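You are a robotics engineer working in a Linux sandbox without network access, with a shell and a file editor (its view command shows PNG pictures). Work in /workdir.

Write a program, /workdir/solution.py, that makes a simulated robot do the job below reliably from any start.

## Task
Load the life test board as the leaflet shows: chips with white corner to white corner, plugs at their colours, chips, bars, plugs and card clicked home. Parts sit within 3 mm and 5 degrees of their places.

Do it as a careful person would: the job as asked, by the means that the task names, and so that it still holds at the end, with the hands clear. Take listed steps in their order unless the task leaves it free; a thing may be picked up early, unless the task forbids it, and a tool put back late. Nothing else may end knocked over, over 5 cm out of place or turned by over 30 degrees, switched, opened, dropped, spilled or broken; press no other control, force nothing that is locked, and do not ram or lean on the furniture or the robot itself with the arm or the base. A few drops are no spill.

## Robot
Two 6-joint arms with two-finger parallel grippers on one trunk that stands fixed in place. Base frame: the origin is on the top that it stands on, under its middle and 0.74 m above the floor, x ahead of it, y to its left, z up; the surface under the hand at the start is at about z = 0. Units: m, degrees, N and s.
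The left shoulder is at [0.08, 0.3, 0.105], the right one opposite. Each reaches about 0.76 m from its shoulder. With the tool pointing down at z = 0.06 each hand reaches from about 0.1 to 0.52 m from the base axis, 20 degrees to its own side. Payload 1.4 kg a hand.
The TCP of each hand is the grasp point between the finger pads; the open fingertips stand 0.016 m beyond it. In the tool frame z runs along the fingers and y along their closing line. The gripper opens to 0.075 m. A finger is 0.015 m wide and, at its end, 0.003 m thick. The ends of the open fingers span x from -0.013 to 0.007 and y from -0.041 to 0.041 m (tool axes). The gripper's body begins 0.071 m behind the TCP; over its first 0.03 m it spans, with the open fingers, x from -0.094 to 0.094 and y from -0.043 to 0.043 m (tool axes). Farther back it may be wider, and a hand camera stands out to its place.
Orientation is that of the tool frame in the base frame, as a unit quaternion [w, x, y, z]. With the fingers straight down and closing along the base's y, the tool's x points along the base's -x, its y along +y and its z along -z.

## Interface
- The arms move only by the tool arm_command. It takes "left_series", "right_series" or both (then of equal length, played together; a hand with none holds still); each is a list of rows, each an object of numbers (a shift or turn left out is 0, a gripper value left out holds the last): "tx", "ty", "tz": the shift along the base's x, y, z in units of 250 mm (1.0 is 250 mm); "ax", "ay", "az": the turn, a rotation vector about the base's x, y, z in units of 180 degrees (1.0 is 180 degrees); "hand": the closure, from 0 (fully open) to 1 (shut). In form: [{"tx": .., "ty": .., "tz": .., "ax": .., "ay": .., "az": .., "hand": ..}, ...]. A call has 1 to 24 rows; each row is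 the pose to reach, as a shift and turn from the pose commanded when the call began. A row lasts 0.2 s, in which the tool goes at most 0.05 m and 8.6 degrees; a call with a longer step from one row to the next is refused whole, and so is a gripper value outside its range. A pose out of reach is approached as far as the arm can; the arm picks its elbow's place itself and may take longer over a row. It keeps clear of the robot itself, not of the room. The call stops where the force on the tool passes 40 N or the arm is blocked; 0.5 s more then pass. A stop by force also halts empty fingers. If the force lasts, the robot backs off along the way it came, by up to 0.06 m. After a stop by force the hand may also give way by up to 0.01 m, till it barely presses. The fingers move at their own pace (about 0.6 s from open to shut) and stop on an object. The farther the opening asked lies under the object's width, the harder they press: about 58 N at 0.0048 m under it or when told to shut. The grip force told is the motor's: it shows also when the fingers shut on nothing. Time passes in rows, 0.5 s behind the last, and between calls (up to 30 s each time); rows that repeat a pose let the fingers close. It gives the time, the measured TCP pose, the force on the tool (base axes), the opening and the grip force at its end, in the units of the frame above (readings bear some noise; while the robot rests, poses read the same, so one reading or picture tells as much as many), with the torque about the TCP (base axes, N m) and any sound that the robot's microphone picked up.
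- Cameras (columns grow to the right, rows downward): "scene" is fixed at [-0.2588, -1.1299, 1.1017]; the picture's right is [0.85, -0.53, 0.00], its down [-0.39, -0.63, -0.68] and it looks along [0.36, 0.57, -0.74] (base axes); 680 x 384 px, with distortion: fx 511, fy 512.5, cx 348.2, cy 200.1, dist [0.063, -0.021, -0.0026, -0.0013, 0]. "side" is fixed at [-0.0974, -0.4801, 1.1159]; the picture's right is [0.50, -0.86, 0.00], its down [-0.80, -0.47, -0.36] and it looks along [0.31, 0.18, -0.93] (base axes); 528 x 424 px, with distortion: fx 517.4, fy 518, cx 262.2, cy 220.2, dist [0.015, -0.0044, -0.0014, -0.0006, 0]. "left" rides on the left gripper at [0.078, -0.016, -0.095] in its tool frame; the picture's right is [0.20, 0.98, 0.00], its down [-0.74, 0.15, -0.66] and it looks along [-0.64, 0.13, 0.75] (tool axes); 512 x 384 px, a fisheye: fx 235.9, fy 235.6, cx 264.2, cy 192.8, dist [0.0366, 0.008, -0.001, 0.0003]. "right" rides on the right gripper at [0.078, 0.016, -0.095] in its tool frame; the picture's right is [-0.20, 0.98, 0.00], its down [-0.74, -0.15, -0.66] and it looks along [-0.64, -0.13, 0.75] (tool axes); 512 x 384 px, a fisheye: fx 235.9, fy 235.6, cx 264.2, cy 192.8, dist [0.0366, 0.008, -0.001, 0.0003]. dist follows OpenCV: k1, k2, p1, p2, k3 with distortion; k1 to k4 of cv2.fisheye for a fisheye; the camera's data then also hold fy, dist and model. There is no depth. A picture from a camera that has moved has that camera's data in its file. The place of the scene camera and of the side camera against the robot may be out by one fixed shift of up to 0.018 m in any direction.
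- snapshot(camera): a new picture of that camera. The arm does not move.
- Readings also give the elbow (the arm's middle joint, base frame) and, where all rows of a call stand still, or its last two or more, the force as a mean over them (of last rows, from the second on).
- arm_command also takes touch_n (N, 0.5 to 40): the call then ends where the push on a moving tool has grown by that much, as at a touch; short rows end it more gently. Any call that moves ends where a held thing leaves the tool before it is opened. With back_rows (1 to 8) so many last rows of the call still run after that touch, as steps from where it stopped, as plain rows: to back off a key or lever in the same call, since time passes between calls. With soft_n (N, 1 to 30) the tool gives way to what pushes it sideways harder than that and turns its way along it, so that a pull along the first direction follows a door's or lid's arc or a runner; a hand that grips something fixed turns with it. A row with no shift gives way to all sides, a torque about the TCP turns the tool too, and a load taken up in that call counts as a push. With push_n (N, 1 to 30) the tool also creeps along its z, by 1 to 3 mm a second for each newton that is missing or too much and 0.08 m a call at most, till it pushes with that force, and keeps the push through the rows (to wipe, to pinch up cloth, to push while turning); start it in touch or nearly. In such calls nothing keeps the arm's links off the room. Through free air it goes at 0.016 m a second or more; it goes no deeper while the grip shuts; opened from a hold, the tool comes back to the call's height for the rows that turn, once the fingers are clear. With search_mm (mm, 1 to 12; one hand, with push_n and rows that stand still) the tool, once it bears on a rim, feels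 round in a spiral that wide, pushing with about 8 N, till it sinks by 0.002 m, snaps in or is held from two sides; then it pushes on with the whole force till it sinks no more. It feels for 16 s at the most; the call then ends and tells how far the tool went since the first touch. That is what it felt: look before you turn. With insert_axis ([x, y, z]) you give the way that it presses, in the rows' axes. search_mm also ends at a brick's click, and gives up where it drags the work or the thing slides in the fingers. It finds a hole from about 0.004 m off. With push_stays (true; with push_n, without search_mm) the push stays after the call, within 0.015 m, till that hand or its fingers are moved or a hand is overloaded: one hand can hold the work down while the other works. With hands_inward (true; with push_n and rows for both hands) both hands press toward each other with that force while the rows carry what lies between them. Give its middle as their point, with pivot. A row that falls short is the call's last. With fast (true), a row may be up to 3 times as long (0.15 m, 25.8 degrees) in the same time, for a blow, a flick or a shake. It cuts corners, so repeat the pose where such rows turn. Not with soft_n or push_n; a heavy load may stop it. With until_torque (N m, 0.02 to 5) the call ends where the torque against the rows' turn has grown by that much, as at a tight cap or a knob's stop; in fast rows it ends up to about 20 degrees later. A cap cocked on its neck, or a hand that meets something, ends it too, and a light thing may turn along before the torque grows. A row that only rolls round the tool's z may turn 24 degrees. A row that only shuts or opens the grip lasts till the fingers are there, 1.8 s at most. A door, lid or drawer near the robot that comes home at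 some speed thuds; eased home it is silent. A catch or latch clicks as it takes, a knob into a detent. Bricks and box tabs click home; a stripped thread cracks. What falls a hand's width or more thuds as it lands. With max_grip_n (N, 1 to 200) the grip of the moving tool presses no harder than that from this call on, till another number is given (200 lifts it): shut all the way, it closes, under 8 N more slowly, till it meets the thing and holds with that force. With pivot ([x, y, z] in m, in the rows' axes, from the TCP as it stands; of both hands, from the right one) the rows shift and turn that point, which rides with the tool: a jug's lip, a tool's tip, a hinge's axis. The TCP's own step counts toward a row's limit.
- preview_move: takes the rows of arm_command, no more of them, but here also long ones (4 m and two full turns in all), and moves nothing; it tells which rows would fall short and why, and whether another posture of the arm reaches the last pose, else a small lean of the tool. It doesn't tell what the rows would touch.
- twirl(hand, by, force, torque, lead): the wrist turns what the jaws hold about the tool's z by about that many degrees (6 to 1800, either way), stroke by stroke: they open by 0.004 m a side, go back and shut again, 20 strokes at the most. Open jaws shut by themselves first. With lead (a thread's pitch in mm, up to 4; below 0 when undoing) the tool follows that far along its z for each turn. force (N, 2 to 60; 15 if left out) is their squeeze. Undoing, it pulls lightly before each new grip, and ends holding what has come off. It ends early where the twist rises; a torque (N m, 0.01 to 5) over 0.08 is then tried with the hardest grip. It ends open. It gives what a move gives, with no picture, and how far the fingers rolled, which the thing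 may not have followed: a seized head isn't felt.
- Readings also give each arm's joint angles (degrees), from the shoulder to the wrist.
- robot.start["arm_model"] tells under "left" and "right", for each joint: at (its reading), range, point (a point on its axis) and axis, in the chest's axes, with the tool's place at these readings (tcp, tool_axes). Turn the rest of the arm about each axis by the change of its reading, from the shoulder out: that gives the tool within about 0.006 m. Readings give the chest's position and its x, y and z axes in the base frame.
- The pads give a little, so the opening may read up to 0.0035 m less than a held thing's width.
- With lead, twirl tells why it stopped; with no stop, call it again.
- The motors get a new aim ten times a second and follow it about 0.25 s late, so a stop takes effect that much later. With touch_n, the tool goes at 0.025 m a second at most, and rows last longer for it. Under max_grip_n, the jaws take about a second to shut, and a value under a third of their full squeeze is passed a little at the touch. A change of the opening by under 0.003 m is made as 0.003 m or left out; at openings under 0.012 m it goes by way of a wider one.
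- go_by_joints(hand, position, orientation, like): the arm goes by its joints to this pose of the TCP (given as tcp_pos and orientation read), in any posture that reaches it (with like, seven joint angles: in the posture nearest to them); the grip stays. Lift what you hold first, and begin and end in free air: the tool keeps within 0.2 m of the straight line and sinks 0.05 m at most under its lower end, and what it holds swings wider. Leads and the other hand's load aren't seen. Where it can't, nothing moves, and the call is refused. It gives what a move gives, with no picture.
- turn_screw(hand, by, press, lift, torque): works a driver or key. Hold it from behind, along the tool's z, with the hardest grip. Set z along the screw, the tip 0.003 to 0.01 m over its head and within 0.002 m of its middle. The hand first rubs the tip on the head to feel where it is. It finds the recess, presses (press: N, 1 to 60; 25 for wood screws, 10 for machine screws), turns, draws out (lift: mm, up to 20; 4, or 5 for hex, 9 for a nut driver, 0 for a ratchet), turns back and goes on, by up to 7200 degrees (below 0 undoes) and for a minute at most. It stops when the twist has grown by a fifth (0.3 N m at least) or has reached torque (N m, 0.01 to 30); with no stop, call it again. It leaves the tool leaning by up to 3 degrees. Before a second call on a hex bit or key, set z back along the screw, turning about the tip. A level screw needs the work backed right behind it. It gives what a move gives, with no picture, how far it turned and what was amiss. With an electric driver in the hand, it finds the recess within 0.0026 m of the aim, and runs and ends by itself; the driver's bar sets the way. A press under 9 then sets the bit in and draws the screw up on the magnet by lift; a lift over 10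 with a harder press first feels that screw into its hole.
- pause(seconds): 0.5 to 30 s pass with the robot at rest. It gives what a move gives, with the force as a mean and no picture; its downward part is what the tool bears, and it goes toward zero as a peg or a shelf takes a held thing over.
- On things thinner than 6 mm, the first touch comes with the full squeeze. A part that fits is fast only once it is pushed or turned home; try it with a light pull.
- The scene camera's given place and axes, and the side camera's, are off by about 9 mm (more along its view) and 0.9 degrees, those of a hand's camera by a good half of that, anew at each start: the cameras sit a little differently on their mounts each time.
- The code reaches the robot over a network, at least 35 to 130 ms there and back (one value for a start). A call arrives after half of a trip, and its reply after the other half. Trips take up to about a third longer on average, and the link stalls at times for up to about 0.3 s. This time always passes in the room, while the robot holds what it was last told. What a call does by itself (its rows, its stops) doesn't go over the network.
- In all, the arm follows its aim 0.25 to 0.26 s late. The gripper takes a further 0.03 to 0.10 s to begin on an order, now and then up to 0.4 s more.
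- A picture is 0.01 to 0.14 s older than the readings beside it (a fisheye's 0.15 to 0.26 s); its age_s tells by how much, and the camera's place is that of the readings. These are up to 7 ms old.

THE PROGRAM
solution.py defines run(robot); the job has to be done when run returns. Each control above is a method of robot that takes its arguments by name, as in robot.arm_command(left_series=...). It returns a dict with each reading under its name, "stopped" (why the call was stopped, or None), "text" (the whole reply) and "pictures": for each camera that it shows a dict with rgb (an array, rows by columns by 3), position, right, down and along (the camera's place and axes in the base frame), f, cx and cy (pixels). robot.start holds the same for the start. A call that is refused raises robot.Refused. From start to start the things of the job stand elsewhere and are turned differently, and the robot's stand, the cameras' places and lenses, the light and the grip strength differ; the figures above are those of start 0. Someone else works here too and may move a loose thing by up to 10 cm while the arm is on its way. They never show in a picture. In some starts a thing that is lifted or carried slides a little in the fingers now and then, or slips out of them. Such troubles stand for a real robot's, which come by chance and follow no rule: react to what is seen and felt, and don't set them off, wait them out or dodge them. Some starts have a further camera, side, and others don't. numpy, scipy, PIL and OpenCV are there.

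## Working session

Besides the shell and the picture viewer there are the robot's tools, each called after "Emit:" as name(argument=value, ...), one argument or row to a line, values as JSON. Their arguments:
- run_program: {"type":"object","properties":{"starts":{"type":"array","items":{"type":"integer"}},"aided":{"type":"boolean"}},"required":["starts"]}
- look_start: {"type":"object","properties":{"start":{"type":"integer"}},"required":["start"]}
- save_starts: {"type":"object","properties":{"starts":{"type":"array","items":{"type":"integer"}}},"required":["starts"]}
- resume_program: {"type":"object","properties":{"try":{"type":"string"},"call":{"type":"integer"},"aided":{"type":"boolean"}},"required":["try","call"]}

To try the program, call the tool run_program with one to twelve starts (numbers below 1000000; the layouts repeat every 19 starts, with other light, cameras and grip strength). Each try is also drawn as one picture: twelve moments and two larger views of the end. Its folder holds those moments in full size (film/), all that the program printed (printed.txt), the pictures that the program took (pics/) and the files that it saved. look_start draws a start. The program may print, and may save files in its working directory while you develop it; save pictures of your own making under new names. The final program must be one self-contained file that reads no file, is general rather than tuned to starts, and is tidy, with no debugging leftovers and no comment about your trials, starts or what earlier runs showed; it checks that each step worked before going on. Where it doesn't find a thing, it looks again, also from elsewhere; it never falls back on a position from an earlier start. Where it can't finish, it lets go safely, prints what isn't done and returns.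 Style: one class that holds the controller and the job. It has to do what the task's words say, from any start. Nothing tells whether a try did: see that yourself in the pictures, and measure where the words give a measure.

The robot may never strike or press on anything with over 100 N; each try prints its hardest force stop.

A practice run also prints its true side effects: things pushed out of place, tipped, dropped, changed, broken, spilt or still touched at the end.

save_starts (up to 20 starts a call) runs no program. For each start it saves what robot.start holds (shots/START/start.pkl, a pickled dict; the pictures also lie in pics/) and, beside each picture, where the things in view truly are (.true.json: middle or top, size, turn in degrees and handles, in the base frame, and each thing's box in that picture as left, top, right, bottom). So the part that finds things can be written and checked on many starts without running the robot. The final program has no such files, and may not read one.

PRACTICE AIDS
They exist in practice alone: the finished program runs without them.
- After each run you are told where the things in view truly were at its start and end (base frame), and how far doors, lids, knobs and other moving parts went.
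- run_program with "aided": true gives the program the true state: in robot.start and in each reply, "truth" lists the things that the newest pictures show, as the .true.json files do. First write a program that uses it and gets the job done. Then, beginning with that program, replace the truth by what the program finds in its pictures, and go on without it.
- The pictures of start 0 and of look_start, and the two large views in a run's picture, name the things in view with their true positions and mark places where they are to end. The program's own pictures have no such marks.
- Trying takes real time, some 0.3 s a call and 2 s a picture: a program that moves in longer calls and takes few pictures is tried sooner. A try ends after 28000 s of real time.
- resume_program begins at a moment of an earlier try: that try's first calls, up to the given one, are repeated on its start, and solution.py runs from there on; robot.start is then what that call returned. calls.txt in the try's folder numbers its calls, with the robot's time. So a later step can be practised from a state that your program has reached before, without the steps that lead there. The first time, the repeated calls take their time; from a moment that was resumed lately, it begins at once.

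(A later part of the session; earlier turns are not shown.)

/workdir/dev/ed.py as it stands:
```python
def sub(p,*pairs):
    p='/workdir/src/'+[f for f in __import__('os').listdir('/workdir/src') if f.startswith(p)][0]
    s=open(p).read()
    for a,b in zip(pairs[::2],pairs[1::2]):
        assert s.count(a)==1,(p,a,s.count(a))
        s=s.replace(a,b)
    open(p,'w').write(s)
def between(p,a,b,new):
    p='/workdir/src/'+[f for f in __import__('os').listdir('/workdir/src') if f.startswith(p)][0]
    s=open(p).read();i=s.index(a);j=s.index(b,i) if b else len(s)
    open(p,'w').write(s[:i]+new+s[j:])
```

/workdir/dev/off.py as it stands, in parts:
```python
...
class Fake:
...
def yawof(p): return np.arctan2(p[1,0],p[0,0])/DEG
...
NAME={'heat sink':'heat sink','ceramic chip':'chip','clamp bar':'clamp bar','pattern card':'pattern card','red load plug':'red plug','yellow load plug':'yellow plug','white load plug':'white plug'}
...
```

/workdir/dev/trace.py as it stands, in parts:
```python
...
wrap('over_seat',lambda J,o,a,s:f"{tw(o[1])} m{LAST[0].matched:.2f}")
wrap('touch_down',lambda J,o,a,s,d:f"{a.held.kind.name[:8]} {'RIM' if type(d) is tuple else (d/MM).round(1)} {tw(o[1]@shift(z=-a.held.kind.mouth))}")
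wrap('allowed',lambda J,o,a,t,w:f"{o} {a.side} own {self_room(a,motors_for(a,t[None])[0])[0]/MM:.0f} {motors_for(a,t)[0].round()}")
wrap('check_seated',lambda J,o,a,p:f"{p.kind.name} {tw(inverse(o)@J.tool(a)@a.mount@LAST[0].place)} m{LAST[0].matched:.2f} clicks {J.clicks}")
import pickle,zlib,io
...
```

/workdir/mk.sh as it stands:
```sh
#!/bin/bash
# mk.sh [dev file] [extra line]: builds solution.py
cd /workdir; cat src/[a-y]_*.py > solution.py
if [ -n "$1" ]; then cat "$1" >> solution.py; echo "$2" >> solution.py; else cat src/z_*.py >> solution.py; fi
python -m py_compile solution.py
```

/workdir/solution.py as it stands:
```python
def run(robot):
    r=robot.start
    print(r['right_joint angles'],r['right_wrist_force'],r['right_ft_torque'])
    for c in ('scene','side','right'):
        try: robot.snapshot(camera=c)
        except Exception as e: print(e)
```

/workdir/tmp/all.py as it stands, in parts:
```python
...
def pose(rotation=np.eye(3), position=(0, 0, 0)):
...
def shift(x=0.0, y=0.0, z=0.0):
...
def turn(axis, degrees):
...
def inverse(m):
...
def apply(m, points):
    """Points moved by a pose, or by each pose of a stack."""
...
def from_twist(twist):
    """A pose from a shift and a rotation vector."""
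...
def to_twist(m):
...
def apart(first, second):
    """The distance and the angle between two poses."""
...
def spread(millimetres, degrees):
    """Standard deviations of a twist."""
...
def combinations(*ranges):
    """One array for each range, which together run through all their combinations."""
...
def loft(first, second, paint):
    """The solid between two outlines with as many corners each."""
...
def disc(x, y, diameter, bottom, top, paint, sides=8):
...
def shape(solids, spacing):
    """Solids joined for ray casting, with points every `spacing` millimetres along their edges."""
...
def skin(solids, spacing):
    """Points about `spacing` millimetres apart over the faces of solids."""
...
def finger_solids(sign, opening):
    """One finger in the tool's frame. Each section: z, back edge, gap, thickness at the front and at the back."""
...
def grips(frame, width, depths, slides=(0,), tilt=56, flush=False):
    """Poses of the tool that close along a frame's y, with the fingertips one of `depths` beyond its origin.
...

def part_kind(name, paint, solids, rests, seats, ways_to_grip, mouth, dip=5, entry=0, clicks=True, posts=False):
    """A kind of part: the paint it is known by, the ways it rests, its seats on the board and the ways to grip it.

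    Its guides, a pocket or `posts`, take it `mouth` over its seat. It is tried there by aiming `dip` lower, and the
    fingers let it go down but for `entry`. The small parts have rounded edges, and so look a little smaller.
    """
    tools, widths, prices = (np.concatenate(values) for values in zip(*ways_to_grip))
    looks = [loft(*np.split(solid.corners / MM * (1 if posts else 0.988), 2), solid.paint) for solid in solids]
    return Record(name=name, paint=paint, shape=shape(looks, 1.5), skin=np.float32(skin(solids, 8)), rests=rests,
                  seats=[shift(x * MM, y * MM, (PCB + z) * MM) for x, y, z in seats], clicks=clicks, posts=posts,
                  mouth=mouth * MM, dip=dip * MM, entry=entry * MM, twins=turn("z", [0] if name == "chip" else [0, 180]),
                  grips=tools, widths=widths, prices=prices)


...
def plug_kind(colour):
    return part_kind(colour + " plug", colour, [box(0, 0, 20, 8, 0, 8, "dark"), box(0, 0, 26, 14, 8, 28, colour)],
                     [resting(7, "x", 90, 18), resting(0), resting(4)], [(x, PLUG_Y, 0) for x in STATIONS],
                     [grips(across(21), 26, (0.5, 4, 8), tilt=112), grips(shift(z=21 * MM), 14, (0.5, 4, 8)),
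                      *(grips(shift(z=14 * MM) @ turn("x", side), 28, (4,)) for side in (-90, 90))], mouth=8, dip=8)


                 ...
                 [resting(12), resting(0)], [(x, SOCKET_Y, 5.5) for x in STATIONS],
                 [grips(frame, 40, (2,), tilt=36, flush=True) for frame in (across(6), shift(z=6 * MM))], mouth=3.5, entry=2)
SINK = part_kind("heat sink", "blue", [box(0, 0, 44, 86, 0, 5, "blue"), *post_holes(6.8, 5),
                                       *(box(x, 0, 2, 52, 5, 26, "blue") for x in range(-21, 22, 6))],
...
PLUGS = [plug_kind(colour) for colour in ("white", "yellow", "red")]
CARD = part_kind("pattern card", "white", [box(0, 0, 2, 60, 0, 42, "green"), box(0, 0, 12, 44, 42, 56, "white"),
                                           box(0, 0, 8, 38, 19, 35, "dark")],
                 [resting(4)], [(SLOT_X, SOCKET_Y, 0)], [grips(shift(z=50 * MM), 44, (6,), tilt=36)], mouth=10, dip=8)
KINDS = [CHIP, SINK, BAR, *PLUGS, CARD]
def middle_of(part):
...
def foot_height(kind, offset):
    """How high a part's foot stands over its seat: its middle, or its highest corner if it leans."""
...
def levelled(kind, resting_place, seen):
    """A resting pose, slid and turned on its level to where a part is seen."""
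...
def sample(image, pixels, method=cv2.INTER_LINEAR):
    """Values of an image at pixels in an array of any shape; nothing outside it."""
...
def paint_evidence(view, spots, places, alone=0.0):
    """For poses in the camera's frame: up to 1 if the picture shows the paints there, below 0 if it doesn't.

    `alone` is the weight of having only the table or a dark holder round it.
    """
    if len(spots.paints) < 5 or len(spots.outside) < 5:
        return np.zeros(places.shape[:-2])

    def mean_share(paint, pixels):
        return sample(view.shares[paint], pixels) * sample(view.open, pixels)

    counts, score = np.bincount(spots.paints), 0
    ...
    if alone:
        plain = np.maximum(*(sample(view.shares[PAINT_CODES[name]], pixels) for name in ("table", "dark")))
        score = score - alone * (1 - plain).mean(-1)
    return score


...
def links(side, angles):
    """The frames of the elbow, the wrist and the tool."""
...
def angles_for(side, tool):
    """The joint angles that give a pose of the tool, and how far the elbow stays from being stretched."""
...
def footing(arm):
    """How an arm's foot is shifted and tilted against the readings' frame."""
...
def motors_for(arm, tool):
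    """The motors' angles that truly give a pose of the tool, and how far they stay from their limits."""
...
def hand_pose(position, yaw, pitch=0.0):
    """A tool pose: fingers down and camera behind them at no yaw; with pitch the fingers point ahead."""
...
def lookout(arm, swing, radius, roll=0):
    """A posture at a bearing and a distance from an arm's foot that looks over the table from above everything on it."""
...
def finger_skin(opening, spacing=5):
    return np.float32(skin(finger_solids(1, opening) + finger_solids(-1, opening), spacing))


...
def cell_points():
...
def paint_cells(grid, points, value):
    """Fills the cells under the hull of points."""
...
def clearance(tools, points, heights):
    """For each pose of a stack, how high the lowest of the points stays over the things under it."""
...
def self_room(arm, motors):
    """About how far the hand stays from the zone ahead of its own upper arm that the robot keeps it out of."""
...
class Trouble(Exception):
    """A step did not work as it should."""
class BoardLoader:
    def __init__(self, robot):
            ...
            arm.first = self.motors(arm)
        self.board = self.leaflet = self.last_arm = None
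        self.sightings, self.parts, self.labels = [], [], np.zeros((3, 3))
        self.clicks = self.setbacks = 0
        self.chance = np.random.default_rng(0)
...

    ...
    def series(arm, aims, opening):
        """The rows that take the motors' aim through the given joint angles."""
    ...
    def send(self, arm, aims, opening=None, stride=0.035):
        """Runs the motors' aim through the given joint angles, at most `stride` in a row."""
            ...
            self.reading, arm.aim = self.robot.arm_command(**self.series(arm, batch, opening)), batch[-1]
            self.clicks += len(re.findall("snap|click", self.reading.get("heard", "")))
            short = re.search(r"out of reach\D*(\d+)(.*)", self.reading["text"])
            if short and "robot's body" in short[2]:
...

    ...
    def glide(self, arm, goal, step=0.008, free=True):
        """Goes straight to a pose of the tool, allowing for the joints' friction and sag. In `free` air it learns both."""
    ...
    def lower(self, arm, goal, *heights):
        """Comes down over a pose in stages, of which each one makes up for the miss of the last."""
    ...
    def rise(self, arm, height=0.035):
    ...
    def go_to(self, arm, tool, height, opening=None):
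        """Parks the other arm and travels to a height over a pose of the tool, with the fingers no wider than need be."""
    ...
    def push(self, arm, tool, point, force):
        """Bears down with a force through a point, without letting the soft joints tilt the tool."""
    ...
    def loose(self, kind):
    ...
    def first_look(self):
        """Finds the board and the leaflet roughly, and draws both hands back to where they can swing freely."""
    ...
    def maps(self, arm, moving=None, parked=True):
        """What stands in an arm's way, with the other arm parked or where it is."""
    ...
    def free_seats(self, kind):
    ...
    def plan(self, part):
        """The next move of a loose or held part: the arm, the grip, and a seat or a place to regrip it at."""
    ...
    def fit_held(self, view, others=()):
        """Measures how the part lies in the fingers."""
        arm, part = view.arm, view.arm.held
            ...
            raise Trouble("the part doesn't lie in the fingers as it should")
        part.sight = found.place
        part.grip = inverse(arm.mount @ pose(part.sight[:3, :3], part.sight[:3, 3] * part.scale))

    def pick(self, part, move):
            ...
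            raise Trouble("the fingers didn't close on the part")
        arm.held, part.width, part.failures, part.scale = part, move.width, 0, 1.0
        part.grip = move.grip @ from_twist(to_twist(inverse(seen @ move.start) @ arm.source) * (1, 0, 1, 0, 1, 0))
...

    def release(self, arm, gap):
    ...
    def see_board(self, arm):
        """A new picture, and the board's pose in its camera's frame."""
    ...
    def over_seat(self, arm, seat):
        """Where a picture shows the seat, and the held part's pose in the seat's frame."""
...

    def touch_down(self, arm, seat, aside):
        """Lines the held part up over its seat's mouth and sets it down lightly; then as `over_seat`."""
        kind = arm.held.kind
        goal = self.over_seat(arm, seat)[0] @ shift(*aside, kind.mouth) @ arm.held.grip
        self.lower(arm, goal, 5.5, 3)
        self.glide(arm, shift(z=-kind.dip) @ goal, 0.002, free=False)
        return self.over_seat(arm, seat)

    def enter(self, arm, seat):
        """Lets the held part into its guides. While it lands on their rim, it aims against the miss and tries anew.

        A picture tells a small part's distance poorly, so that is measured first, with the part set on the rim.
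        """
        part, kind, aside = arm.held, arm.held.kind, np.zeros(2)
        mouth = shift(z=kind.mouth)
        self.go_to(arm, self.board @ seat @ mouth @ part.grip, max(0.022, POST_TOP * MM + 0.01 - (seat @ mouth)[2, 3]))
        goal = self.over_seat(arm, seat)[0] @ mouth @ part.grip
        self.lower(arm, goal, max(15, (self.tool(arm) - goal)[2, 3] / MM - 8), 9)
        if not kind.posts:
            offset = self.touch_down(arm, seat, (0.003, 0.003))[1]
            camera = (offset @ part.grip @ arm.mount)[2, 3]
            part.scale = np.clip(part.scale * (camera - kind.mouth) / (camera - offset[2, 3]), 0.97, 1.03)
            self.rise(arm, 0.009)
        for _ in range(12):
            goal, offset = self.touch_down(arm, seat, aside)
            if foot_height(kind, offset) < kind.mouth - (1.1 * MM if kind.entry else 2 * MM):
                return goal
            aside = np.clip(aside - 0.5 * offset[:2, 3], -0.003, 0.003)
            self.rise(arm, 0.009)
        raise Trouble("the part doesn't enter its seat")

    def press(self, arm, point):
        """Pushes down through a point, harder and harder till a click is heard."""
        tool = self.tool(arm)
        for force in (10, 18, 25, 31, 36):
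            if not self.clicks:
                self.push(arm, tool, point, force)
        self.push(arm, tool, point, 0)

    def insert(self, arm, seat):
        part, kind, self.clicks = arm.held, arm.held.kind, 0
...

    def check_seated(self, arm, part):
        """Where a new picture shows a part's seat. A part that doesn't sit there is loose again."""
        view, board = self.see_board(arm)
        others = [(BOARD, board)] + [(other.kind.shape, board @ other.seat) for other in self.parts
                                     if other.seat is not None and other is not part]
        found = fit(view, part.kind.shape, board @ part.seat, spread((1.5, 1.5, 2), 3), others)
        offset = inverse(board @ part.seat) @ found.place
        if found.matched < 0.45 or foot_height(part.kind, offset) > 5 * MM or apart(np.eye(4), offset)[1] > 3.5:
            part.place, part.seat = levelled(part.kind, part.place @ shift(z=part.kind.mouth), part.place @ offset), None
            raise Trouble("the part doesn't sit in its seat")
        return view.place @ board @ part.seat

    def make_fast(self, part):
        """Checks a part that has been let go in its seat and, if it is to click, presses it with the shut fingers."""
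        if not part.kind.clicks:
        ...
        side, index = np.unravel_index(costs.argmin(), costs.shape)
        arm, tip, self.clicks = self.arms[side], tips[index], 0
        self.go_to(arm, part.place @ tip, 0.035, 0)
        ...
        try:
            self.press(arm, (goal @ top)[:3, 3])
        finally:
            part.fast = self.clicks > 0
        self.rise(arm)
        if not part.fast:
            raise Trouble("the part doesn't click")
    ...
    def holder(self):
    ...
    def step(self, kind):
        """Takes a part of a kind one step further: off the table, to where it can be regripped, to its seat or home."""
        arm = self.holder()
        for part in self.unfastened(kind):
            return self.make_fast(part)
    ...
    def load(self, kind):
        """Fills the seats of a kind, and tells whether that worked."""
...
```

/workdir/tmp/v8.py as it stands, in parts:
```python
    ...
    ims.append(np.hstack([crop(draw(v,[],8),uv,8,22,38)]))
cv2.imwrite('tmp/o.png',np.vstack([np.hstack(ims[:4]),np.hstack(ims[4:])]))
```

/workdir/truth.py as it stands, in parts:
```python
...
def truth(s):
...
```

```bash
cd /workdir; cat > tmp/e1.py <<'E'
exec(open('dev/ed.py').read())
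sub('c_','mouth, dip=5, entry=0, clicks=True, posts=False):','mouth, dip=5, entry=0, looks=1.0, clicks=True, posts=False):',
 'fingers let it go down but for `entry`. The small parts have rounded edges, and so look a little smaller.',
 'fingers let it go down but for `entry`. A part with rounded edges `looks` a little smaller than it is.',
 'looks = [loft(*np.split(solid.corners / MM * (1 if posts else 0.988), 2), solid.paint) for solid in solids]',
 'shown = [loft(*np.split(solid.corners / MM * looks, 2), solid.paint) for solid in solids]',
 'shape=shape(looks, 1.5)','shape=shape(shown, 1.5)',
 ' for side in (-90, 90))], mouth=8, dip=8)',' for side in (-90, 90))],\n                     mouth=8, dip=8, looks=0.98)',
 ' shift(z=6 * MM))], mouth=3.5, entry=2)',' shift(z=6 * MM))],\n                 mouth=3.5, entry=2.7, looks=0.992)',
 '''[box(0, 0, 2, 60, 0, 42, "green"), box(0, 0, 12, 44, 42, 56, "white"),
                                           box(0, 0, 8, 38, 19, 35, "dark")],''',
 '''[box(0, 0, 2, 60, 0, 43, "green"), box(0, 0, 12, 44, 44, 56, "white"),
                                           box(0, 0, 9, 38, 19, 34.5, "dark"), box(0, 0, 2.2, 54, 0, 9, "any")],''',
 '[grips(shift(z=50 * MM), 44, (6,), tilt=36)]','[grips(shift(z=50 * MM), 44, (2,), tilt=36, flush=True)]')
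sub('g_','''    return np.float32(skin(finger_solids(1, opening) + finger_solids(-1, opening), spacing))
''','''    """Points on both fingers, with their hollow backs filled in."""
    backs = [loft(*([(x, sign * (opening / 2 + y), z) for x in span for y in sides]
                    for z, span, sides in ((16, (-5.2, 0), (0, 3)), (-60, (-90, -50), (3.4, 26.8)))), "dark") for sign in (1, -1)]
    return np.float32(skin(finger_solids(1, opening) + finger_solids(-1, opening) + backs, spacing))
''')
sub('m_','self.board = self.leaflet = self.last_arm = None','self.board = self.leaflet = self.last_arm = self.work = None',
 'self.clicks = self.setbacks = 0','self.setbacks = 0',
 '''            self.clicks += len(re.findall("snap|click", self.reading.get("heard", "")))
''','''            sounds = re.findall("snap|click|pop", self.reading.get("heard", ""))
            if sounds and self.work:
                self.work.fast = sounds[-1] != "pop"
''')
sub('p_','''        """Measures how the part lies in the fingers."""''','''        """Measures how the part lies in the fingers. Once that has been gauged by touch, only a clear slide counts."""''',
'''        part.sight = found.place
        part.grip = inverse(arm.mount @ pose(part.sight[:3, :3], part.sight[:3, 3] * part.scale))
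''','''        distance, angle = apart(part.sight, found.place)
        if not part.gauged or distance > 0.005 or angle > 7:
            part.sight, part.grip, part.gauged = found.place, inverse(arm.mount @ found.place), False
''',
'part.failures, part.scale = part, move.width, 0, 1.0','part.failures, part.gauged = part, move.width, 0, False')
between('p_','    def touch_down','    def check_seated','''    def touch_down(self, arm, seat, aside):
        """Lines the held part up over its seat's mouth and sets it down lightly; then as `over_seat`."""
        kind = arm.held.kind
        goal = self.over_seat(arm, seat)[0] @ shift(z=kind.mouth) @ aside @ arm.held.grip
        self.lower(arm, goal, 5.5, 3)
        self.glide(arm, shift(z=-kind.dip) @ goal, 0.002, free=False)
        return self.over_seat(arm, seat)

    def gauge(self, arm, seat):
        """Measures the held part's distance from the camera, which a picture tells poorly, by setting it on the rim."""
        part = arm.held
        offset = self.touch_down(arm, seat, shift(0.0035, 0.0035))[1]
        camera = (offset @ part.grip @ arm.mount)[2, 3]
        scale = (camera - part.kind.mouth) / (camera - offset[2, 3])
        if abs(scale - 1) < 0.05 and 0.002 < np.abs(offset[:2, 3]).max() < 0.008:
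            part.grip, part.gauged = inverse(arm.mount @ pose(part.sight[:3, :3], part.sight[:3, 3] * scale)), True

    def enter(self, arm, seat):
        """Lets the held part into its guides, and gives the seat as seen.

        While the part lands on their rim, it is tried anew at the likeliest of the offsets that haven't been ruled out.
        """
        part, kind = arm.held, arm.held.kind
        mouth, part.gauged = shift(z=kind.mouth), False
        self.go_to(arm, self.board @ seat @ mouth @ part.grip, max(0.022, POST_TOP * MM + 0.01 - (seat @ mouth)[2, 3]))
        goal = self.over_seat(arm, seat)[0] @ mouth @ part.grip
        self.lower(arm, goal, max(15, (self.tool(arm) - goal)[2, 3] / MM - 8), 9)
        levers = np.array([1, 1, 0, 0, 0, np.abs(kind.skin[:, :2]).max()])
        offsets = np.stack(combinations(*[np.linspace(-3, 3, 25) * MM] * 2, 0, 0, 0, np.linspace(-2, 2, 9) * DEG), -1)
        odds, lag = np.exp(-0.5 * ((offsets / spread(1, 0.8)) ** 2).sum(1)), np.zeros(6)
        for _ in range(16):
            if kind.posts or part.gauged:
                wanted = offsets[odds.argmax()]
                goal, offset = self.touch_down(arm, seat, from_twist(wanted + lag))
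                if foot_height(kind, offset) < kind.mouth - 2 * MM if kind.posts else (
                        part.gauged and offset[2, 3] < kind.mouth - 1.4 * MM):
                    return goal
                odds *= 1 - 0.75 * np.exp(-0.5 * (((offsets - to_twist(offset)) * levers / (0.55 * MM)) ** 2).sum(1))
                lag[:2] = np.clip(lag[:2] + 0.5 * (wanted[:2] - offset[:2, 3]), -0.003, 0.003)
            else:
                self.gauge(arm, seat)
            self.rise(arm, 0.009)
        raise Trouble("the part doesn't enter its seat")

    def press(self, arm, part, point):
        """Pushes down through a point, harder and harder till the part is heard to click."""
        tool = self.tool(arm)
        for force in (10, 18, 25, 31, 36):
            if not part.fast:
                self.push(arm, tool, point, force)
        self.push(arm, tool, point, 0)

    def insert(self, arm, seat):
        part, kind = arm.held, arm.held.kind
        self.work, part.fast = part, False
        goal = self.enter(arm, seat)
        if not kind.entry:
            self.glide(arm, goal @ shift(z=-0.002) @ part.grip, 0.004, free=False)
            if kind.clicks:
                self.press(arm, part, self.over_seat(arm, seat)[0][:3, 3])
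            part.gauged = False
            if not part.fast and foot_height(kind, self.over_seat(arm, seat)[1]) > 4 * MM:
                self.rise(arm, kind.mouth + 0.01)
                raise Trouble("the part jams in its guides")
        part.seat, part.place = seat, self.board @ seat
        self.release(arm, RELEASE_GAP)
        self.rise(arm)

''')
sub('p_','arm, tip, self.clicks = self.arms[side], tips[index], 0','arm, tip, self.work = self.arms[side], tips[index], part',
'''        try:
            self.press(arm, (goal @ top)[:3, 3])
        finally:
            part.fast = self.clicks > 0
''','''        self.press(arm, part, (goal @ top)[:3, 3])
''',
'''        arm = self.holder()
        for part in self.unfastened''','''        arm, self.work = self.holder(), None
        for part in self.unfastened''')
E
python tmp/e1.py; sed -i "s/{'RIM' if type(d) is tuple else (d\/MM).round(1)}/{'RIM' if d[0,3]==0.0035 else tw(d)[[0,1,5]]}/; s/ clicks {J.clicks}//" dev/trace.py; cat dev/off.py | head -40
```

```text
exec(open("/workdir/pre.py").read())
from truth import truth
class Fake:
    def __init__(s,start): s.start=start
def yawof(p): return np.arctan2(p[1,0],p[0,0])/DEG
def startviews(J,S):
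    J.reading=S
    for a in J.arms: J.find_mount(a,S['pictures'][a.side])
    return [J.view_of(S['pictures'][a.side],a) for a in J.arms]+[J.view_of(S['pictures'][c]) for c in('scene','side') if c in S['pictures']]
def prep(n,run='009'):
    L,S=pickle.load(open(f'runs/{run}_start{n}/log.pkl','rb'))
    J=BoardLoader(Fake(S)); V0=startviews(J,S); V=[]
    for e in L:
        if e['cam'] in('left','right'):
            J.reading=e['r'];V.append(J.view_of(e['pic'],J.arms[e['cam']=='right']))
    V+=V0
    J.board=find_large(V0,'board',table_places())[0]
    for rough in(1,0):
        J.sightings=[]
        for v in V:
            if v.arm: v.board=J.sight_board(v,rough)
        J.calibrate(V)
    return J,S,V
NAME={'heat sink':'heat sink','ceramic chip':'chip','clamp bar':'clamp bar','pattern card':'pattern card','red load plug':'red plug','yellow load plug':'yellow plug','white load plug':'white plug'}
def quick(n):
    L,S=pickle.load(open(f'runs/009_start{n}/log.pkl','rb'))
    J=BoardLoader(Fake(S));T,J.board=pickle.load(open(f'tmp/cal{n}.pkl','rb'))
    for a,t in zip(J.arms,T): a.terms=t
    V0=startviews(J,S); V=[]
    for e in L[:14]:
        J.reading=e['r'];V.append(J.view_of(e['pic'],J.arms[e['cam']=='right']))
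    return J,S,V+V0
def match(n,f):
    c=apply(f.place,f.kind.shape.middle)
    T=[t for t in truth(n%19) if NAME.get(t['name'])==f.kind.name]
    if not T: return None,9
    d=[np.hypot(*(c[:2]-t['centre'][:2])) for t in T]
    return T[int(np.argmin(d))],min(d)
```

```bash
cd /workdir; cat > tmp/e2.py <<'E'
exec(open('dev/ed.py').read())
sub('p_','''            part.gauged = False
            if not part.fast and foot_height(kind, self.over_seat(arm, seat)[1]) > 4 * MM:
''','''            if not part.fast and (kind is CARD or kind.posts and foot_height(kind, self.over_seat(arm, seat)[1]) > 4 * MM):
''')
between('p_','    def check_seated','    def make_fast','''    def check_seated(self, arm, part):
        """Where a new picture shows a part's seat. A part that doesn't sit there, or never clicks, is loose again."""
        kind, (view, board) = part.kind, self.see_board(arm)
        others = [(BOARD, board)] + [(other.kind.shape, board @ other.seat) for other in self.parts
                                     if other.seat is not None and other is not part]
        found = fit(view, kind.shape, board @ part.seat, spread((1.5, 1.5, 2), 3), others)
        offset = inverse(board @ part.seat) @ found.place
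        height, lean = (0.01, 9) if kind.name.endswith("plug") else (0.005, 3.5)
        if found.matched < 0.45 or foot_height(kind, offset) > height or apart(np.eye(4), offset)[1] > lean or part.failures > 1:
            part.place, part.seat = levelled(kind, part.place @ shift(z=kind.mouth), part.place @ offset), None
            raise Trouble("the part doesn't sit in its seat")
        return view.place @ board @ part.seat

''')
sub('p_','part.seat, part.place = seat, self.board @ seat','part.seat, part.place, part.failures = seat, self.board @ seat, 0',
'''        if not part.fast:
            raise Trouble("the part doesn't click")''','''        if not part.fast:
            part.failures += 1
            raise Trouble("the part doesn't click")''')
sub('e_','''        plain = np.maximum(*(sample(view.shares[PAINT_CODES[name]], pixels) for name in ("table", "dark")))
''','''        plain = np.max([sample(view.shares[PAINT_CODES[name]], pixels) for name in ("table", "dark", "green")], axis=0)
''','having only the table or a dark holder round it','having only the table, a dark holder or the bare board round it')
E
python tmp/e2.py
cat > tmp/t15.py <<'E'
exec(open("dev/off.py").read())
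K={k.name:k for k in KINDS}
BO={5:(.36,.276,45),6:(.24,-.05,-90),12:(.24,-.05,-90),10:(.24,-.2,-90),13:(.24,-.2,-90),11:(.2,.2,-90),14:(.2,.2,-90),15:(.2,.2,-90)}
LF={5:(.218,.593,24),12:(.523,.053,-89),13:(.538,-.077,-92)}
BoardLoader.allowed=lambda J,a,t,w: self_room(a,motors_for(a,t[None])[0])[0]>-0.003
def world(s,dx=0,dy=0):
    S=pickle.load(open(f'shots/{s}/start.pkl','rb'));J=BoardLoader(Fake(S));D=shift(dx,dy)
    x,y,a=BO.get(s,(.24,-.35,-90));J.board=D@shift(x,y)@turn('z',a)
    J.ground[:]=FREE;J.labels=np.eye(3)[::-1];pts=[]
    if s in LF: J.leaflet=D@shift(*LF[s][:2])@turn('z',LF[s][2])
    for t in truth(s):
        P=D@shift(*t['centre'][:2])@turn('z',t['yaw'])
        if 'leaf' in t['name']: J.leaflet=P;continue
        pts.append(t['centre'])
        if t['name'] in NAME:
            k=K[NAME[t['name']]];rest=k.rests[0] if 'plug' not in k.name else k.rests[0] if t['tilt'] else k.rests[2]
            J.parts.append(Record(kind=k,place=P@rest,seat=None))
        else:
            g=paint_cells(np.zeros(MAP_SIZE,np.uint8),apply(P,box(0,0,*np.array(t['size'][:2])*1000,0,1,'dark').corners),1);J.ground[g>0]=HOLDER
    J.work_area=np.r_[pts,apply(J.board,BOARD.corners),list(SHOULDERS.values())]
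    for a in J.arms:
        a.parking=lookout(a,(92 if a.side=='left' else -92) if not(s==5 and a.side=='left') else 28,.35 if not(s==5 and a.side=='left') else .19)
    return J
def tilt(T): return round(np.arccos(np.clip(-T[2,2],-1,1))/DEG)
def simulate(J):
    out=[]
    for k in KINDS:
        for p in [p for p in J.parts if p.kind is k]:
            txt=k.name[:2]+':'
            for step in range(5):
                m=J.plan(p)
                if not np.isfinite(m.price): txt+='FAIL(%.0f,%.0f)'%tuple(p.place[:2,3]/MM);break
                txt+=f"{m.arm.side[0].upper()}{tilt(p.place@m.grip)}{'s' if apart(m.start,m.grip)[1]>5 else ''}>{tilt(m.place@m.grip)}"+(f"({m.price:.0f})" if step==0 else '')
                if step==0: first=m.price
                p.place=m.place
                if m.seat is not None: p.seat=m.seat;break
            if 'FAIL' in txt or first>(30 if 'plug' in k.name else 12): out.append(txt)
    return ' '.join(out)
if __name__=='__main__':
  for s in map(int,sys.argv[1:]):
    J=world(s);t0=time.time()
    print(s,len(J.parts),simulate(J),flush=True)
E
(python tmp/t15.py 0 1 2 3 4 5 6 7 8 9 > tmp/a.txt &  python tmp/t15.py 10 11 12 13 14 15 16 17 18 > tmp/b.txt; wait); cat tmp/a.txt tmp/b.txt
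```

```text
0 13 
1 13 
2 13 
3 13 
4 13 
5 13 cl:L34s>34(29) cl:L48s>48(28)L7>7 wh:L49s>41(31)L7>7
6 13 
7 13 
8 13 
9 13 
10 13 
11 13 cl:L41s>41(23)L0>0 re:FAIL(31,-156)
12 13 wh:L42s>42(41)L49>41L7>7
13 13 
14 13 ch:L0>0(14)L35>35 re:FAIL(-67,-66)
15 13 ch:L0>0(15)L35>35 re:FAIL(-22,-135)
16 13 cl:R34>34(12)R0>0
17 13 
18 13 
```

```bash
cd /workdir; cat > tmp/w1.py <<'E'
__name__='x';exec(open('tmp/t15.py').read())
ims=[]
for s in (10,11,12,14,15,13):
    J=world(s);im=np.full((450,660,3),230,np.uint8);sc=.7
    f=lambda P:np.c_[(330-P[:,1]*1000*sc+ (0 if s in(11,14,15,12) else -130)),(370-P[:,0]*1000*sc)].astype(np.int32)
    def poly(P,c): cv2.fillConvexPoly(im,cv2.convexHull(f(P)),c)
    for so in MAST[:3]: poly(so.corners,(90,90,90))
    for sh in SHOULDERS.values(): poly(disc(0,0,80,0,1,'dark').corners+sh,(40,40,40))
    for so in BOARD.solids: poly(apply(J.board,so.corners),PCOL.get(so.paint,(0,0,0))[::-1])
    poly(apply(J.leaflet,LEAFLET_STEPS[0].corners),(170,200,200))
    for x,y in np.argwhere(J.ground==HOLDER): cv2.circle(im,tuple(f(cell_points()[x,y][None])[0].tolist()),1,(60,60,60),-1)
    for p in J.parts:
        for so in p.kind.shape.solids: poly(apply(p.place,so.corners),PCOL.get(so.paint,(0,0,0))[::-1])
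    cv2.putText(im,str(s),(5,25),0,.8,(0,0,0),2);ims.append(im)
    print(s,[(p.kind.name[:3],*(middle_of(p)[:2]/MM).round().astype(int).tolist(),round(yawof(p.place))) for p in J.parts if 'plug' in p.kind.name])
cv2.imwrite('tmp/o.png',np.vstack([np.hstack(ims[i:i+2]) for i in (0,2,4)]))
E
python tmp/w1.py
```

```text
10 [('red', 29, -481, -33), ('whi', 103, -551, 111), ('yel', 142, -355, -36)]
11 [('red', 17, -159, -78), ('whi', 55, -84, 32), ('yel', 54, 138, -96)]
12 [('red', 374, -402, -171), ('whi', 135, -236, 147), ('yel', 6, -192, -109)]
14 [('red', -61, -78, 26), ('whi', 27, -92, -30), ('yel', 58, 142, 70)]
15 [('red', -16, -123, 155), ('whi', 172, 25, 95), ('yel', 112, 4, -91)]
13 [('red', 177, -529, -51), ('whi', 143, -486, -51), ('yel', 199, -386, 100)]
```

View /workdir/tmp/o.png

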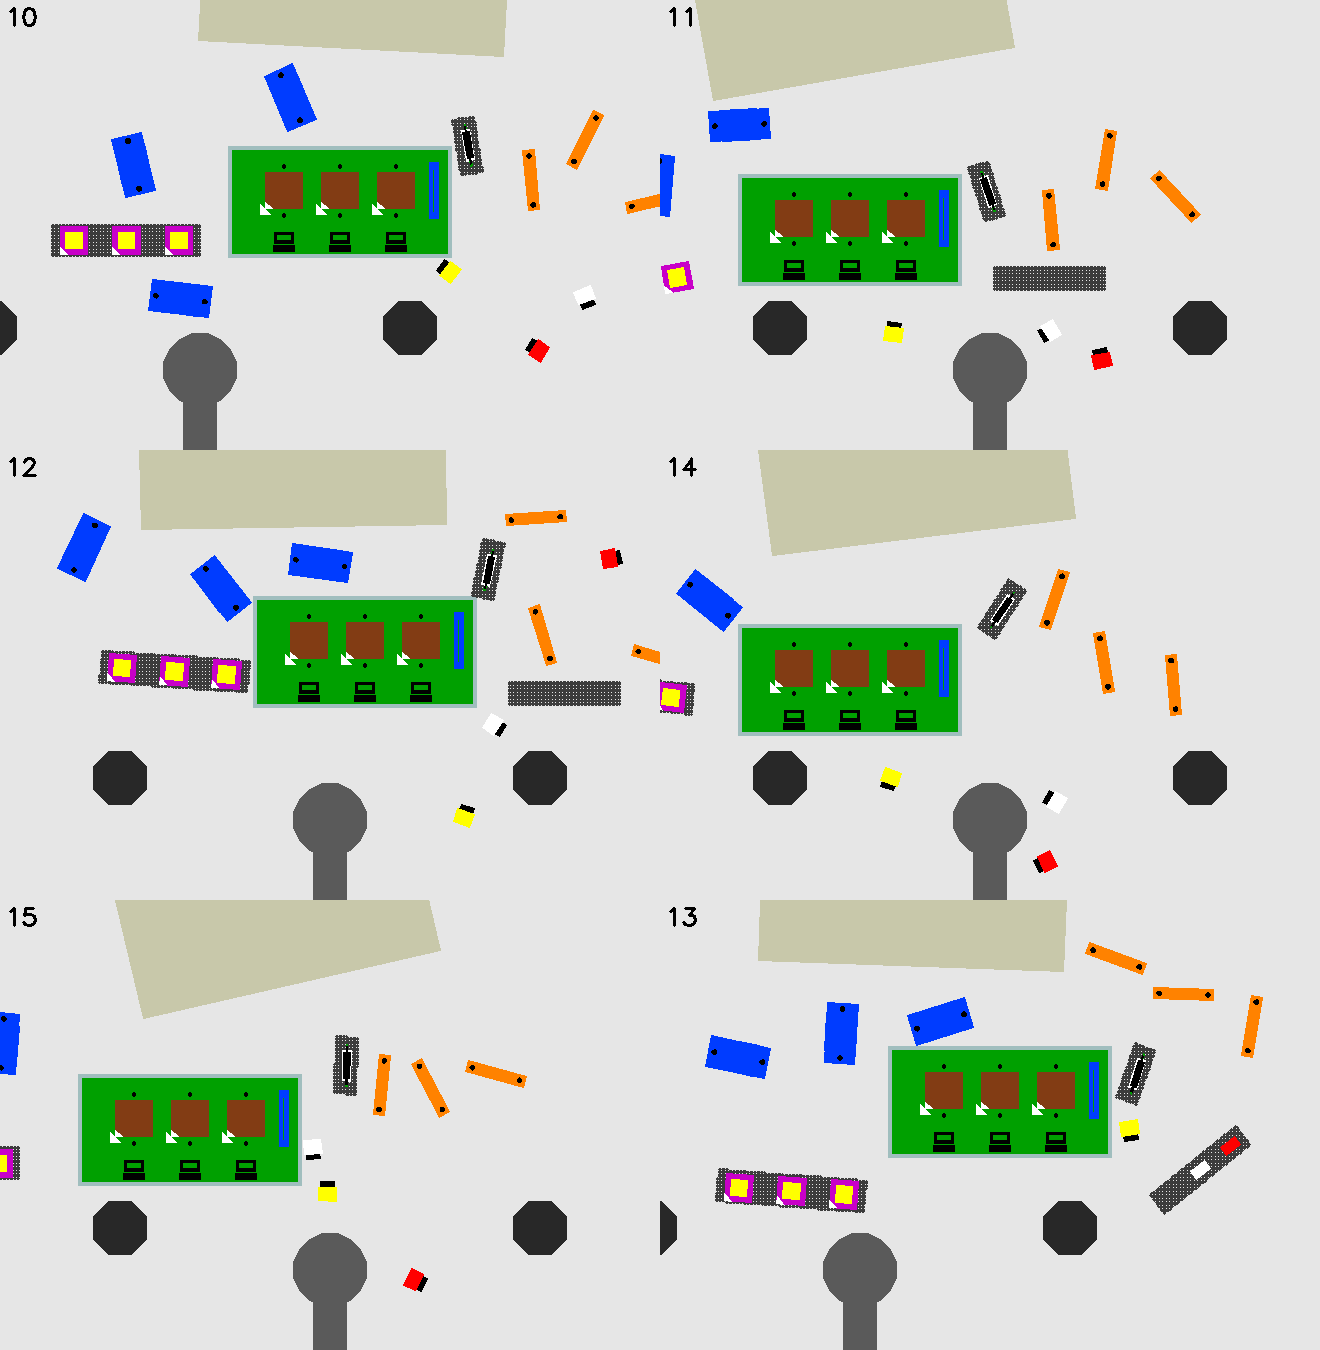

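```bash
cd /workdir; cat > tmp/w2.py <<'E'
__name__='x';exec(open('tmp/t15.py').read())
def margins(arm,tools,op,maps):
    motors,spare=motors_for(arm,tools);sp2=motors_for(arm,shift(z=.035)@tools)[1]
    el,wr,_=footing(arm)@np.array(links(arm.side,motors))
    return dict(spare=spare,sp35=sp2,own=self_room(arm,motors)/MM,hand=clearance(tools,HAND_BULK,maps.near)/MM,handT=clearance(tools,HAND_BULK,maps.tight)/MM,wrist=clearance(wr,WRIST_BULK,maps.wide)/MM,fore=clearance(el,FOREARM_BULK,maps.wide)/MM,
      fing=np.array([clearance(t[None],finger_skin(round(o)),maps.tight)[0] for t,o in zip(tools,op)])/MM),motors
J=world(15)
for k in KINDS[:5]:
    for p,seat in zip([p for p in J.parts if p.kind is k],k.seats if 'plug' not in k.name else J.free_seats(k)): p.seat=seat;p.place=J.board@seat
k=PLUGS[2];part=J.loose(k)[0];seat=J.free_seats(k)[0];print(tw(J.board@seat))
tools=J.board@seat@k.grips
for arm in J.arms:
    M,motors=margins(arm,tools,k.widths+8,J.maps(arm,part))
    worst=np.min([M['spare']*2,M['own'],M['hand'],M['wrist'],M['fore'],M['fing']],0)
    worst[tools[:,2,2]>-.5]=-999
    for i in np.argsort(-worst)[:7]: print(arm.side,'w',k.widths[i],'tilt',tilt(tools[i]),'tipz %.0f'%(apply(k.grips[i],np.array([0,0,.016]))[2]/MM),{a:round(b[i],1) for a,b in M.items()},motors[i].round())
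E
python tmp/w2.py; python -c "
import pickle;S=pickle.load(open('/workdir/shots/15/start.pkl','rb'));print([(j['range']) for j in S['arm_model']['right']['joints']] if 'joints' in S['arm_model']['right'] else S['arm_model']['right'])"
```

```text
{'at': [0.54, 26.14, 0.0, 73.77, 81.57, 89.48, 0.59], 'range': [[-148.0, 173.0], [-88.0, 118.0], [0.0, 0.0], [2.0, 175.0], [-88.0, 88.0], [2.0, 178.0], [-118.0, 118.0]], 'point': [[0.06, -0.3, -0.0409], [0.08, -0.2998, 0.0], [0.08, -0.2998, 0.0], [0.1963, -0.2987, 0.237], [0.448, -0.2963, 0.254], [0.4855, -0.296, 0.179], [0.4451, -0.2961, 0.1447]], 'axis': [[0.0, 0.0, 1.0], [-0.0093, 1.0, 0.0], [0.0, 0.0, 0.0], [-0.0093, 1.0, 0.0], [-0.0093, 1.0, 0.0], [-0.9996, -0.0093, 0.0259], [-0.026, 0.0088, -0.9996]], 'slides': [False, False, False, False, False, False, False], 'tcp': [0.3977, -0.2949, 0.0149], 'tool_axes': [[-0.9997, 0.001, 0.026], [0.0012, 1.0, 0.0088], [-0.026, 0.0088, -0.9996]]}Traceback (most recent call last):
  File "/workdir/tmp/w2.py", line 10, in <module>
    k=PLUGS[2];part=J.loose(k)[0];seat=J.free_seats(k)[0];print(tw(J.board@seat))
                                                                ^^
NameError: name 'tw' is not defined
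```

```bash
cd /workdir; echo "def tw(m): t=to_twist(m);return np.r_[t[:3]/MM,t[3:]/DEG].round(1)" >> dev/off.py; python tmp/w2.py
```

```text
[149.  280.   17.6   0.    0.  -90. ]
left w 14 tilt 48 tipz 20 {'spare': 15.3, 'sp35': 5.1, 'own': -7.7, 'hand': 13.0, 'handT': 13.0, 'wrist': 17.4, 'fore': 147.1, 'fing': 7.9} [ 58.   7. 144.  73. 112. -23.]
left w 14 tilt 48 tipz 18 {'spare': 16.2, 'sp35': 5.9, 'own': -8.0, 'hand': 10.7, 'handT': 10.7, 'wrist': 15.2, 'fore': 145.5, 'fing': 5.6} [ 58.   7. 145.  72. 113. -23.]
left w 14 tilt 48 tipz 15 {'spare': 17.2, 'sp35': 6.8, 'own': -9.1, 'hand': 8.0, 'handT': 8.0, 'wrist': 12.7, 'fore': 143.7, 'fing': 2.4} [ 57.   8. 146.  71. 113. -23.]
left w 14 tilt 35 tipz 20 {'spare': 15.1, 'sp35': 5.0, 'own': -9.4, 'hand': 42.0, 'handT': 42.0, 'wrist': 82.9, 'fore': 195.9, 'fing': 17.0} [ 53. -10. 147.  73. 109. -32.]
left w 14 tilt 35 tipz 17 {'spare': 16.0, 'sp35': 5.8, 'own': -9.4, 'hand': 39.1, 'handT': 39.1, 'wrist': 80.2, 'fore': 193.7, 'fing': -2.0} [ 53. -10. 147.  72. 109. -32.]
left w 14 tilt 55 tipz 20 {'spare': 15.0, 'sp35': 5.1, 'own': -9.6, 'hand': -1.1, 'handT': -1.1, 'wrist': -9.1, 'fore': 125.4, 'fing': -1.1} [ 60.  16. 143.  73. 114. -19.]
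left w 14 tilt 35 tipz 14 {'spare': 17.1, 'sp35': 6.7, 'own': -9.8, 'hand': 35.8, 'handT': 35.8, 'wrist': 77.1, 'fore': 191.1, 'fing': -5.3} [ 52. -10. 148.  71. 110. -33.]
right w 26 tilt 28 tipz 13 {'spare': -11.6, 'sp35': -14.7, 'own': 1000.0, 'hand': -6.1, 'handT': -6.1, 'wrist': 27.5, 'fore': 104.1, 'fing': -19.9} [ 70.  77.  14. 100.  63.  68.]
right w 26 tilt 28 tipz 17 {'spare': -12.0, 'sp35': -15.1, 'own': 1000.0, 'hand': -2.6, 'handT': -2.6, 'wrist': 34.0, 'fore': 106.7, 'fing': -16.4} [ 70.  77.  14. 100.  63.  67.]
right w 26 tilt 28 tipz 20 {'spare': -12.3, 'sp35': -15.4, 'own': 1000.0, 'hand': 0.5, 'handT': 0.5, 'wrist': 36.1, 'fore': 108.7, 'fing': -13.9} [ 70.  76.  14. 100.  64.  67.]
right w 26 tilt 21 tipz 20 {'spare': -10.4, 'sp35': -13.5, 'own': 1000.0, 'hand': -26.7, 'handT': -26.7, 'wrist': 50.6, 'fore': 119.6, 'fing': -9.0} [71. 75. 14. 98. 70. 70.]
right w 26 tilt 35 tipz 14 {'spare': -13.9, 'sp35': -17.0, 'own': 1000.0, 'hand': -18.3, 'handT': -18.3, 'wrist': 21.7, 'fore': 85.6, 'fing': -24.6} [ 69.  79.  14. 102.  57.  65.]
right w 26 tilt 35 tipz 17 {'spare': -14.3, 'sp35': -17.4, 'own': 1000.0, 'hand': -15.0, 'handT': -15.0, 'wrist': 24.0, 'fore': 88.0, 'fing': -21.3} [ 69.  78.  14. 102.  57.  64.]
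right w 26 tilt 35 tipz 20 {'spare': -14.6, 'sp35': -17.7, 'own': 1000.0, 'hand': -12.2, 'handT': -12.2, 'wrist': 26.1, 'fore': 90.0, 'fing': -18.8} [ 68.  78.  14. 103.  58.  64.]
```

```bash
cd /workdir; sed -i 's/^    worst\[tools\[:,2,2\]>-.5\]=-999/    worst[(tools[:,2,2]>-.3)|(k.widths!=14)|(apply(k.grips,np.array([0,0,.016]))[:,2]<.019)]=-999/; s/\[:7\]/[:8]/' tmp/w2.py; python tmp/w2.py; grep -h allowed runs/01[5-9]_*/trace.txt | awk '{print $4,$7}' | sort | uniq -c | sort -k3 -n | tr '\n' ';'
```

```text
[149.  280.   17.6   0.    0.  -90. ]
left w 14 tilt 48 tipz 20 {'spare': 15.3, 'sp35': 5.1, 'own': -7.7, 'hand': 13.0, 'handT': 13.0, 'wrist': 17.4, 'fore': 147.1, 'fing': 7.9} [ 58.   7. 144.  73. 112. -23.]
left w 14 tilt 35 tipz 20 {'spare': 15.1, 'sp35': 5.0, 'own': -9.4, 'hand': 42.0, 'handT': 42.0, 'wrist': 82.9, 'fore': 195.9, 'fing': 17.0} [ 53. -10. 147.  73. 109. -32.]
left w 14 tilt 55 tipz 20 {'spare': 15.0, 'sp35': 5.1, 'own': -9.6, 'hand': -1.1, 'handT': -1.1, 'wrist': -9.1, 'fore': 125.4, 'fing': -1.1} [ 60.  16. 143.  73. 114. -19.]
left w 14 tilt 21 tipz 20 {'spare': 15.9, 'sp35': 6.6, 'own': -9.8, 'hand': 19.8, 'handT': 19.8, 'wrist': 61.0, 'fore': 179.5, 'fing': -8.7} [-54. -16. 142.  72.  79.  34.]
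left w 14 tilt 41 tipz 20 {'spare': 15.3, 'sp35': 5.1, 'own': -10.3, 'hand': 27.4, 'handT': 27.4, 'wrist': 44.2, 'fore': 166.6, 'fing': 16.5} [ 56.  -1. 146.  73. 111. -27.]
left w 14 tilt 34 tipz 21 {'spare': -3.5, 'sp35': -5.4, 'own': -10.9, 'hand': 77.1, 'handT': 77.1, 'wrist': 144.0, 'fore': 222.0, 'fing': 3.7} [ 27. -33. 146.  85. 120. 121.]
left w 14 tilt 7 tipz 21 {'spare': 14.8, 'sp35': 7.3, 'own': -11.1, 'hand': 47.7, 'handT': 47.7, 'wrist': 123.6, 'fore': 224.9, 'fing': 2.4} [-25. -41. 146.  73.  97.  65.]
left w 14 tilt 14 tipz 20 {'spare': 16.1, 'sp35': 7.3, 'own': -11.1, 'hand': 20.8, 'handT': 31.3, 'wrist': 83.2, 'fore': 189.9, 'fing': 0.5} [-50. -24. 144.  72.  82.  39.]
right w 14 tilt 55 tipz 22 {'spare': 31.8, 'sp35': 29.7, 'own': 1000.0, 'hand': -47.7, 'handT': -40.7, 'wrist': 130.1, 'fore': 167.3, 'fing': 6.8} [79. 35. 91. -2. 80. -6.]
right w 14 tilt 55 tipz 20 {'spare': 31.4, 'sp35': 29.3, 'own': 1000.0, 'hand': -49.7, 'handT': -49.7, 'wrist': 128.1, 'fore': 165.3, 'fing': -0.4} [79. 36. 91. -2. 80. -6.]
right w 14 tilt 48 tipz 21 {'spare': 26.4, 'sp35': 23.8, 'own': 1000.0, 'hand': -63.1, 'handT': -48.2, 'wrist': 133.5, 'fore': 184.4, 'fing': 2.1} [79. 39. 81. 13. 81. -7.]
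right w 14 tilt 41 tipz 21 {'spare': 19.8, 'sp35': 16.4, 'own': 1000.0, 'hand': -63.7, 'handT': -63.7, 'wrist': 154.3, 'fore': 171.7, 'fing': -8.5} [80. 44. 67. 27. 83. -7.]
right w 14 tilt 48 tipz 19 {'spare': 26.1, 'sp35': 23.5, 'own': 1000.0, 'hand': -65.5, 'handT': -65.5, 'wrist': 131.2, 'fore': 154.7, 'fing': -3.4} [79. 39. 80. 13. 81. -7.]
right w 14 tilt 14 tipz 20 {'spare': -52.1, 'sp35': -52.0, 'own': 1000.0, 'hand': -29.4, 'handT': -29.4, 'wrist': 124.4, 'fore': 191.5, 'fing': 0.5} [ 80.  53.  47.  66.  87. 170.]
right w 14 tilt 7 tipz 20 {'spare': -52.2, 'sp35': -52.1, 'own': 1000.0, 'hand': -86.6, 'handT': -86.6, 'wrist': 121.6, 'fore': 181.1, 'fing': 3.8} [ 80.  69.  14.  90.  88. 170.]
right w 14 tilt 21 tipz 20 {'spare': -52.2, 'sp35': -52.1, 'own': 1000.0, 'hand': 19.8, 'handT': 19.8, 'wrist': 128.5, 'fore': 172.9, 'fing': -8.7} [ 79.  45.  66.  49.  85. 170.]
      9 True -12;    172 False -12;      8 True -11;    142 False -11;     36 False -10;      1 True -9;     42 False -9;     14 False -8;      2 False -7;      4 False -6;      4 False -5;      2 False -4;      8 True -4;      1 False -3;      3 False -2;      1 True -1;      2 False -1;      1 False 1;      8 True 2;      1 True 6;     10 True 7;
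```

```bash
cd /workdir; cat > dev/probe2.py <<'E'
import pickle
def run(robot):
    J=BoardLoader(robot);J.first_look();rng=np.random.default_rng(1);out=[]
    for phase,swing in (('mast',92),('foot',92),('foot',140)):
        L,R=J.arms
        J.send(L,[lookout(L,swing,0.19)]);J.send(L,[lookout(L,swing,0.35)])
        n=0
        while n<(250 if phase=='mast' else 110):
            arm=R
            c=np.zeros(3) if phase=='mast' else SHOULDERS['left']*(1,1,0)
            b=rng.uniform(-150,40) if phase=='mast' else rng.uniform(-60,10)
            d=np.array([np.cos(b*DEG),np.sin(b*DEG),0])
            tools=hand_pose(c+np.outer(np.linspace(0.21,0.03,16),d)+(0,0,rng.uniform(0.02,0.06)),rng.uniform(-180,180),rng.uniform(-40,48))
            q,sp=angles_for(arm.side,tools)
            sp=np.minimum(sp,np.minimum(q-JOINT_RANGE[0],JOINT_RANGE[1]-q).min(-1))
            if sp[:13].min()<1 or self_room(arm,q)[:13].min()<0.01: continue
            aims=np.r_[np.linspace(arm.aim,lookout(arm,q[0,0]*0.5,0.2),4)[1:],np.linspace(lookout(arm,q[0,0]*0.5,0.2),q[0],6)[1:-1],q]
            try: text=robot.preview_move(**J.series(arm,aims,30))['text']
            except robot.Refused as e: text='REFUSED '+str(e)
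            out.append((phase,swing,aims,text,L.aim));n+=1
    pickle.dump(out,open('probe.pkl','wb'))
E
./mk.sh dev/probe2.py
```

```text
(no output)
```

Emit:
run_program(
  starts=[49],
)

```text
start 49: the program ran to its end; ended at 87 s after 480 calls; force stops 0; side effects: none; picture: runs/021_start49/film.png
truly, at the start (base frame, m): heat sink middle [0.264, 0.476, 0.013], turned -95.0 degrees; heat sink middle [0.321, 0.673, 0.013], turned -119.0 degrees; heat sink middle [0.35, 0.358, 0.013], turned 3.0 degrees; ceramic chip middle [0.107, 0.595, 0.017], turned -80.0 degrees; clamp bar middle [0.214, -0.087, 0.006], turned -85.0 degrees; red load plug middle [0.013, -0.16, 0.007], turned -78.0 degrees; ceramic chip middle [0.12, 0.521, 0.017], turned -80.0 degrees; clamp bar middle [0.3, -0.166, 0.006], turned -99.0 degrees; yellow load plug middle [0.05, 0.138, 0.007], turned -96.0 degrees; ceramic chip middle [0.132, 0.447, 0.017], turned -80.0 degrees; clamp bar middle [0.248, -0.265, 0.006], turned -47.0 degrees; white load plug middle [0.057, -0.088, 0.007], turned 32.0 degrees; pattern card middle [0.255, 0.003, 0.032], turned -72.0 degrees; board leaflet middle [0.525, 0.198, 0.133], turned -80.0 degrees; card block middle [0.255, 0.005, 0.007], turned -72.0 degrees; plug carrier middle [0.13, -0.085, 0.005], turned -90.0 degrees
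truly, at the end (base frame, m): heat sink middle [0.264, 0.476, 0.013], turned -95.0 degrees; heat sink middle [0.321, 0.673, 0.013], turned -119.0 degrees; heat sink middle [0.35, 0.358, 0.013], turned 3.0 degrees; ceramic chip middle [0.107, 0.595, 0.017], turned -80.0 degrees; clamp bar middle [0.214, -0.087, 0.006], turned -85.0 degrees; red load plug middle [0.013, -0.16, 0.007], turned -78.0 degrees; ceramic chip middle [0.12, 0.521, 0.017], turned -80.0 degrees; clamp bar middle [0.3, -0.166, 0.006], turned -99.0 degrees; yellow load plug middle [0.05, 0.138, 0.007], turned -96.0 degrees; ceramic chip middle [0.132, 0.447, 0.017], turned -80.0 degrees; clamp bar middle [0.248, -0.265, 0.006], turned -47.0 degrees; white load plug middle [0.057, -0.088, 0.007], turned 32.0 degrees; pattern card middle [0.255, 0.003, 0.032], turned -72.0 degrees; plug carrier middle [0.13, -0.085, 0.005], turned -90.0 degrees; card block middle [0.255, 0.005, 0.007], turned -72.0 degrees; chip stand middle [0.12, 0.521, 0.006], turned -80.0 degrees
```

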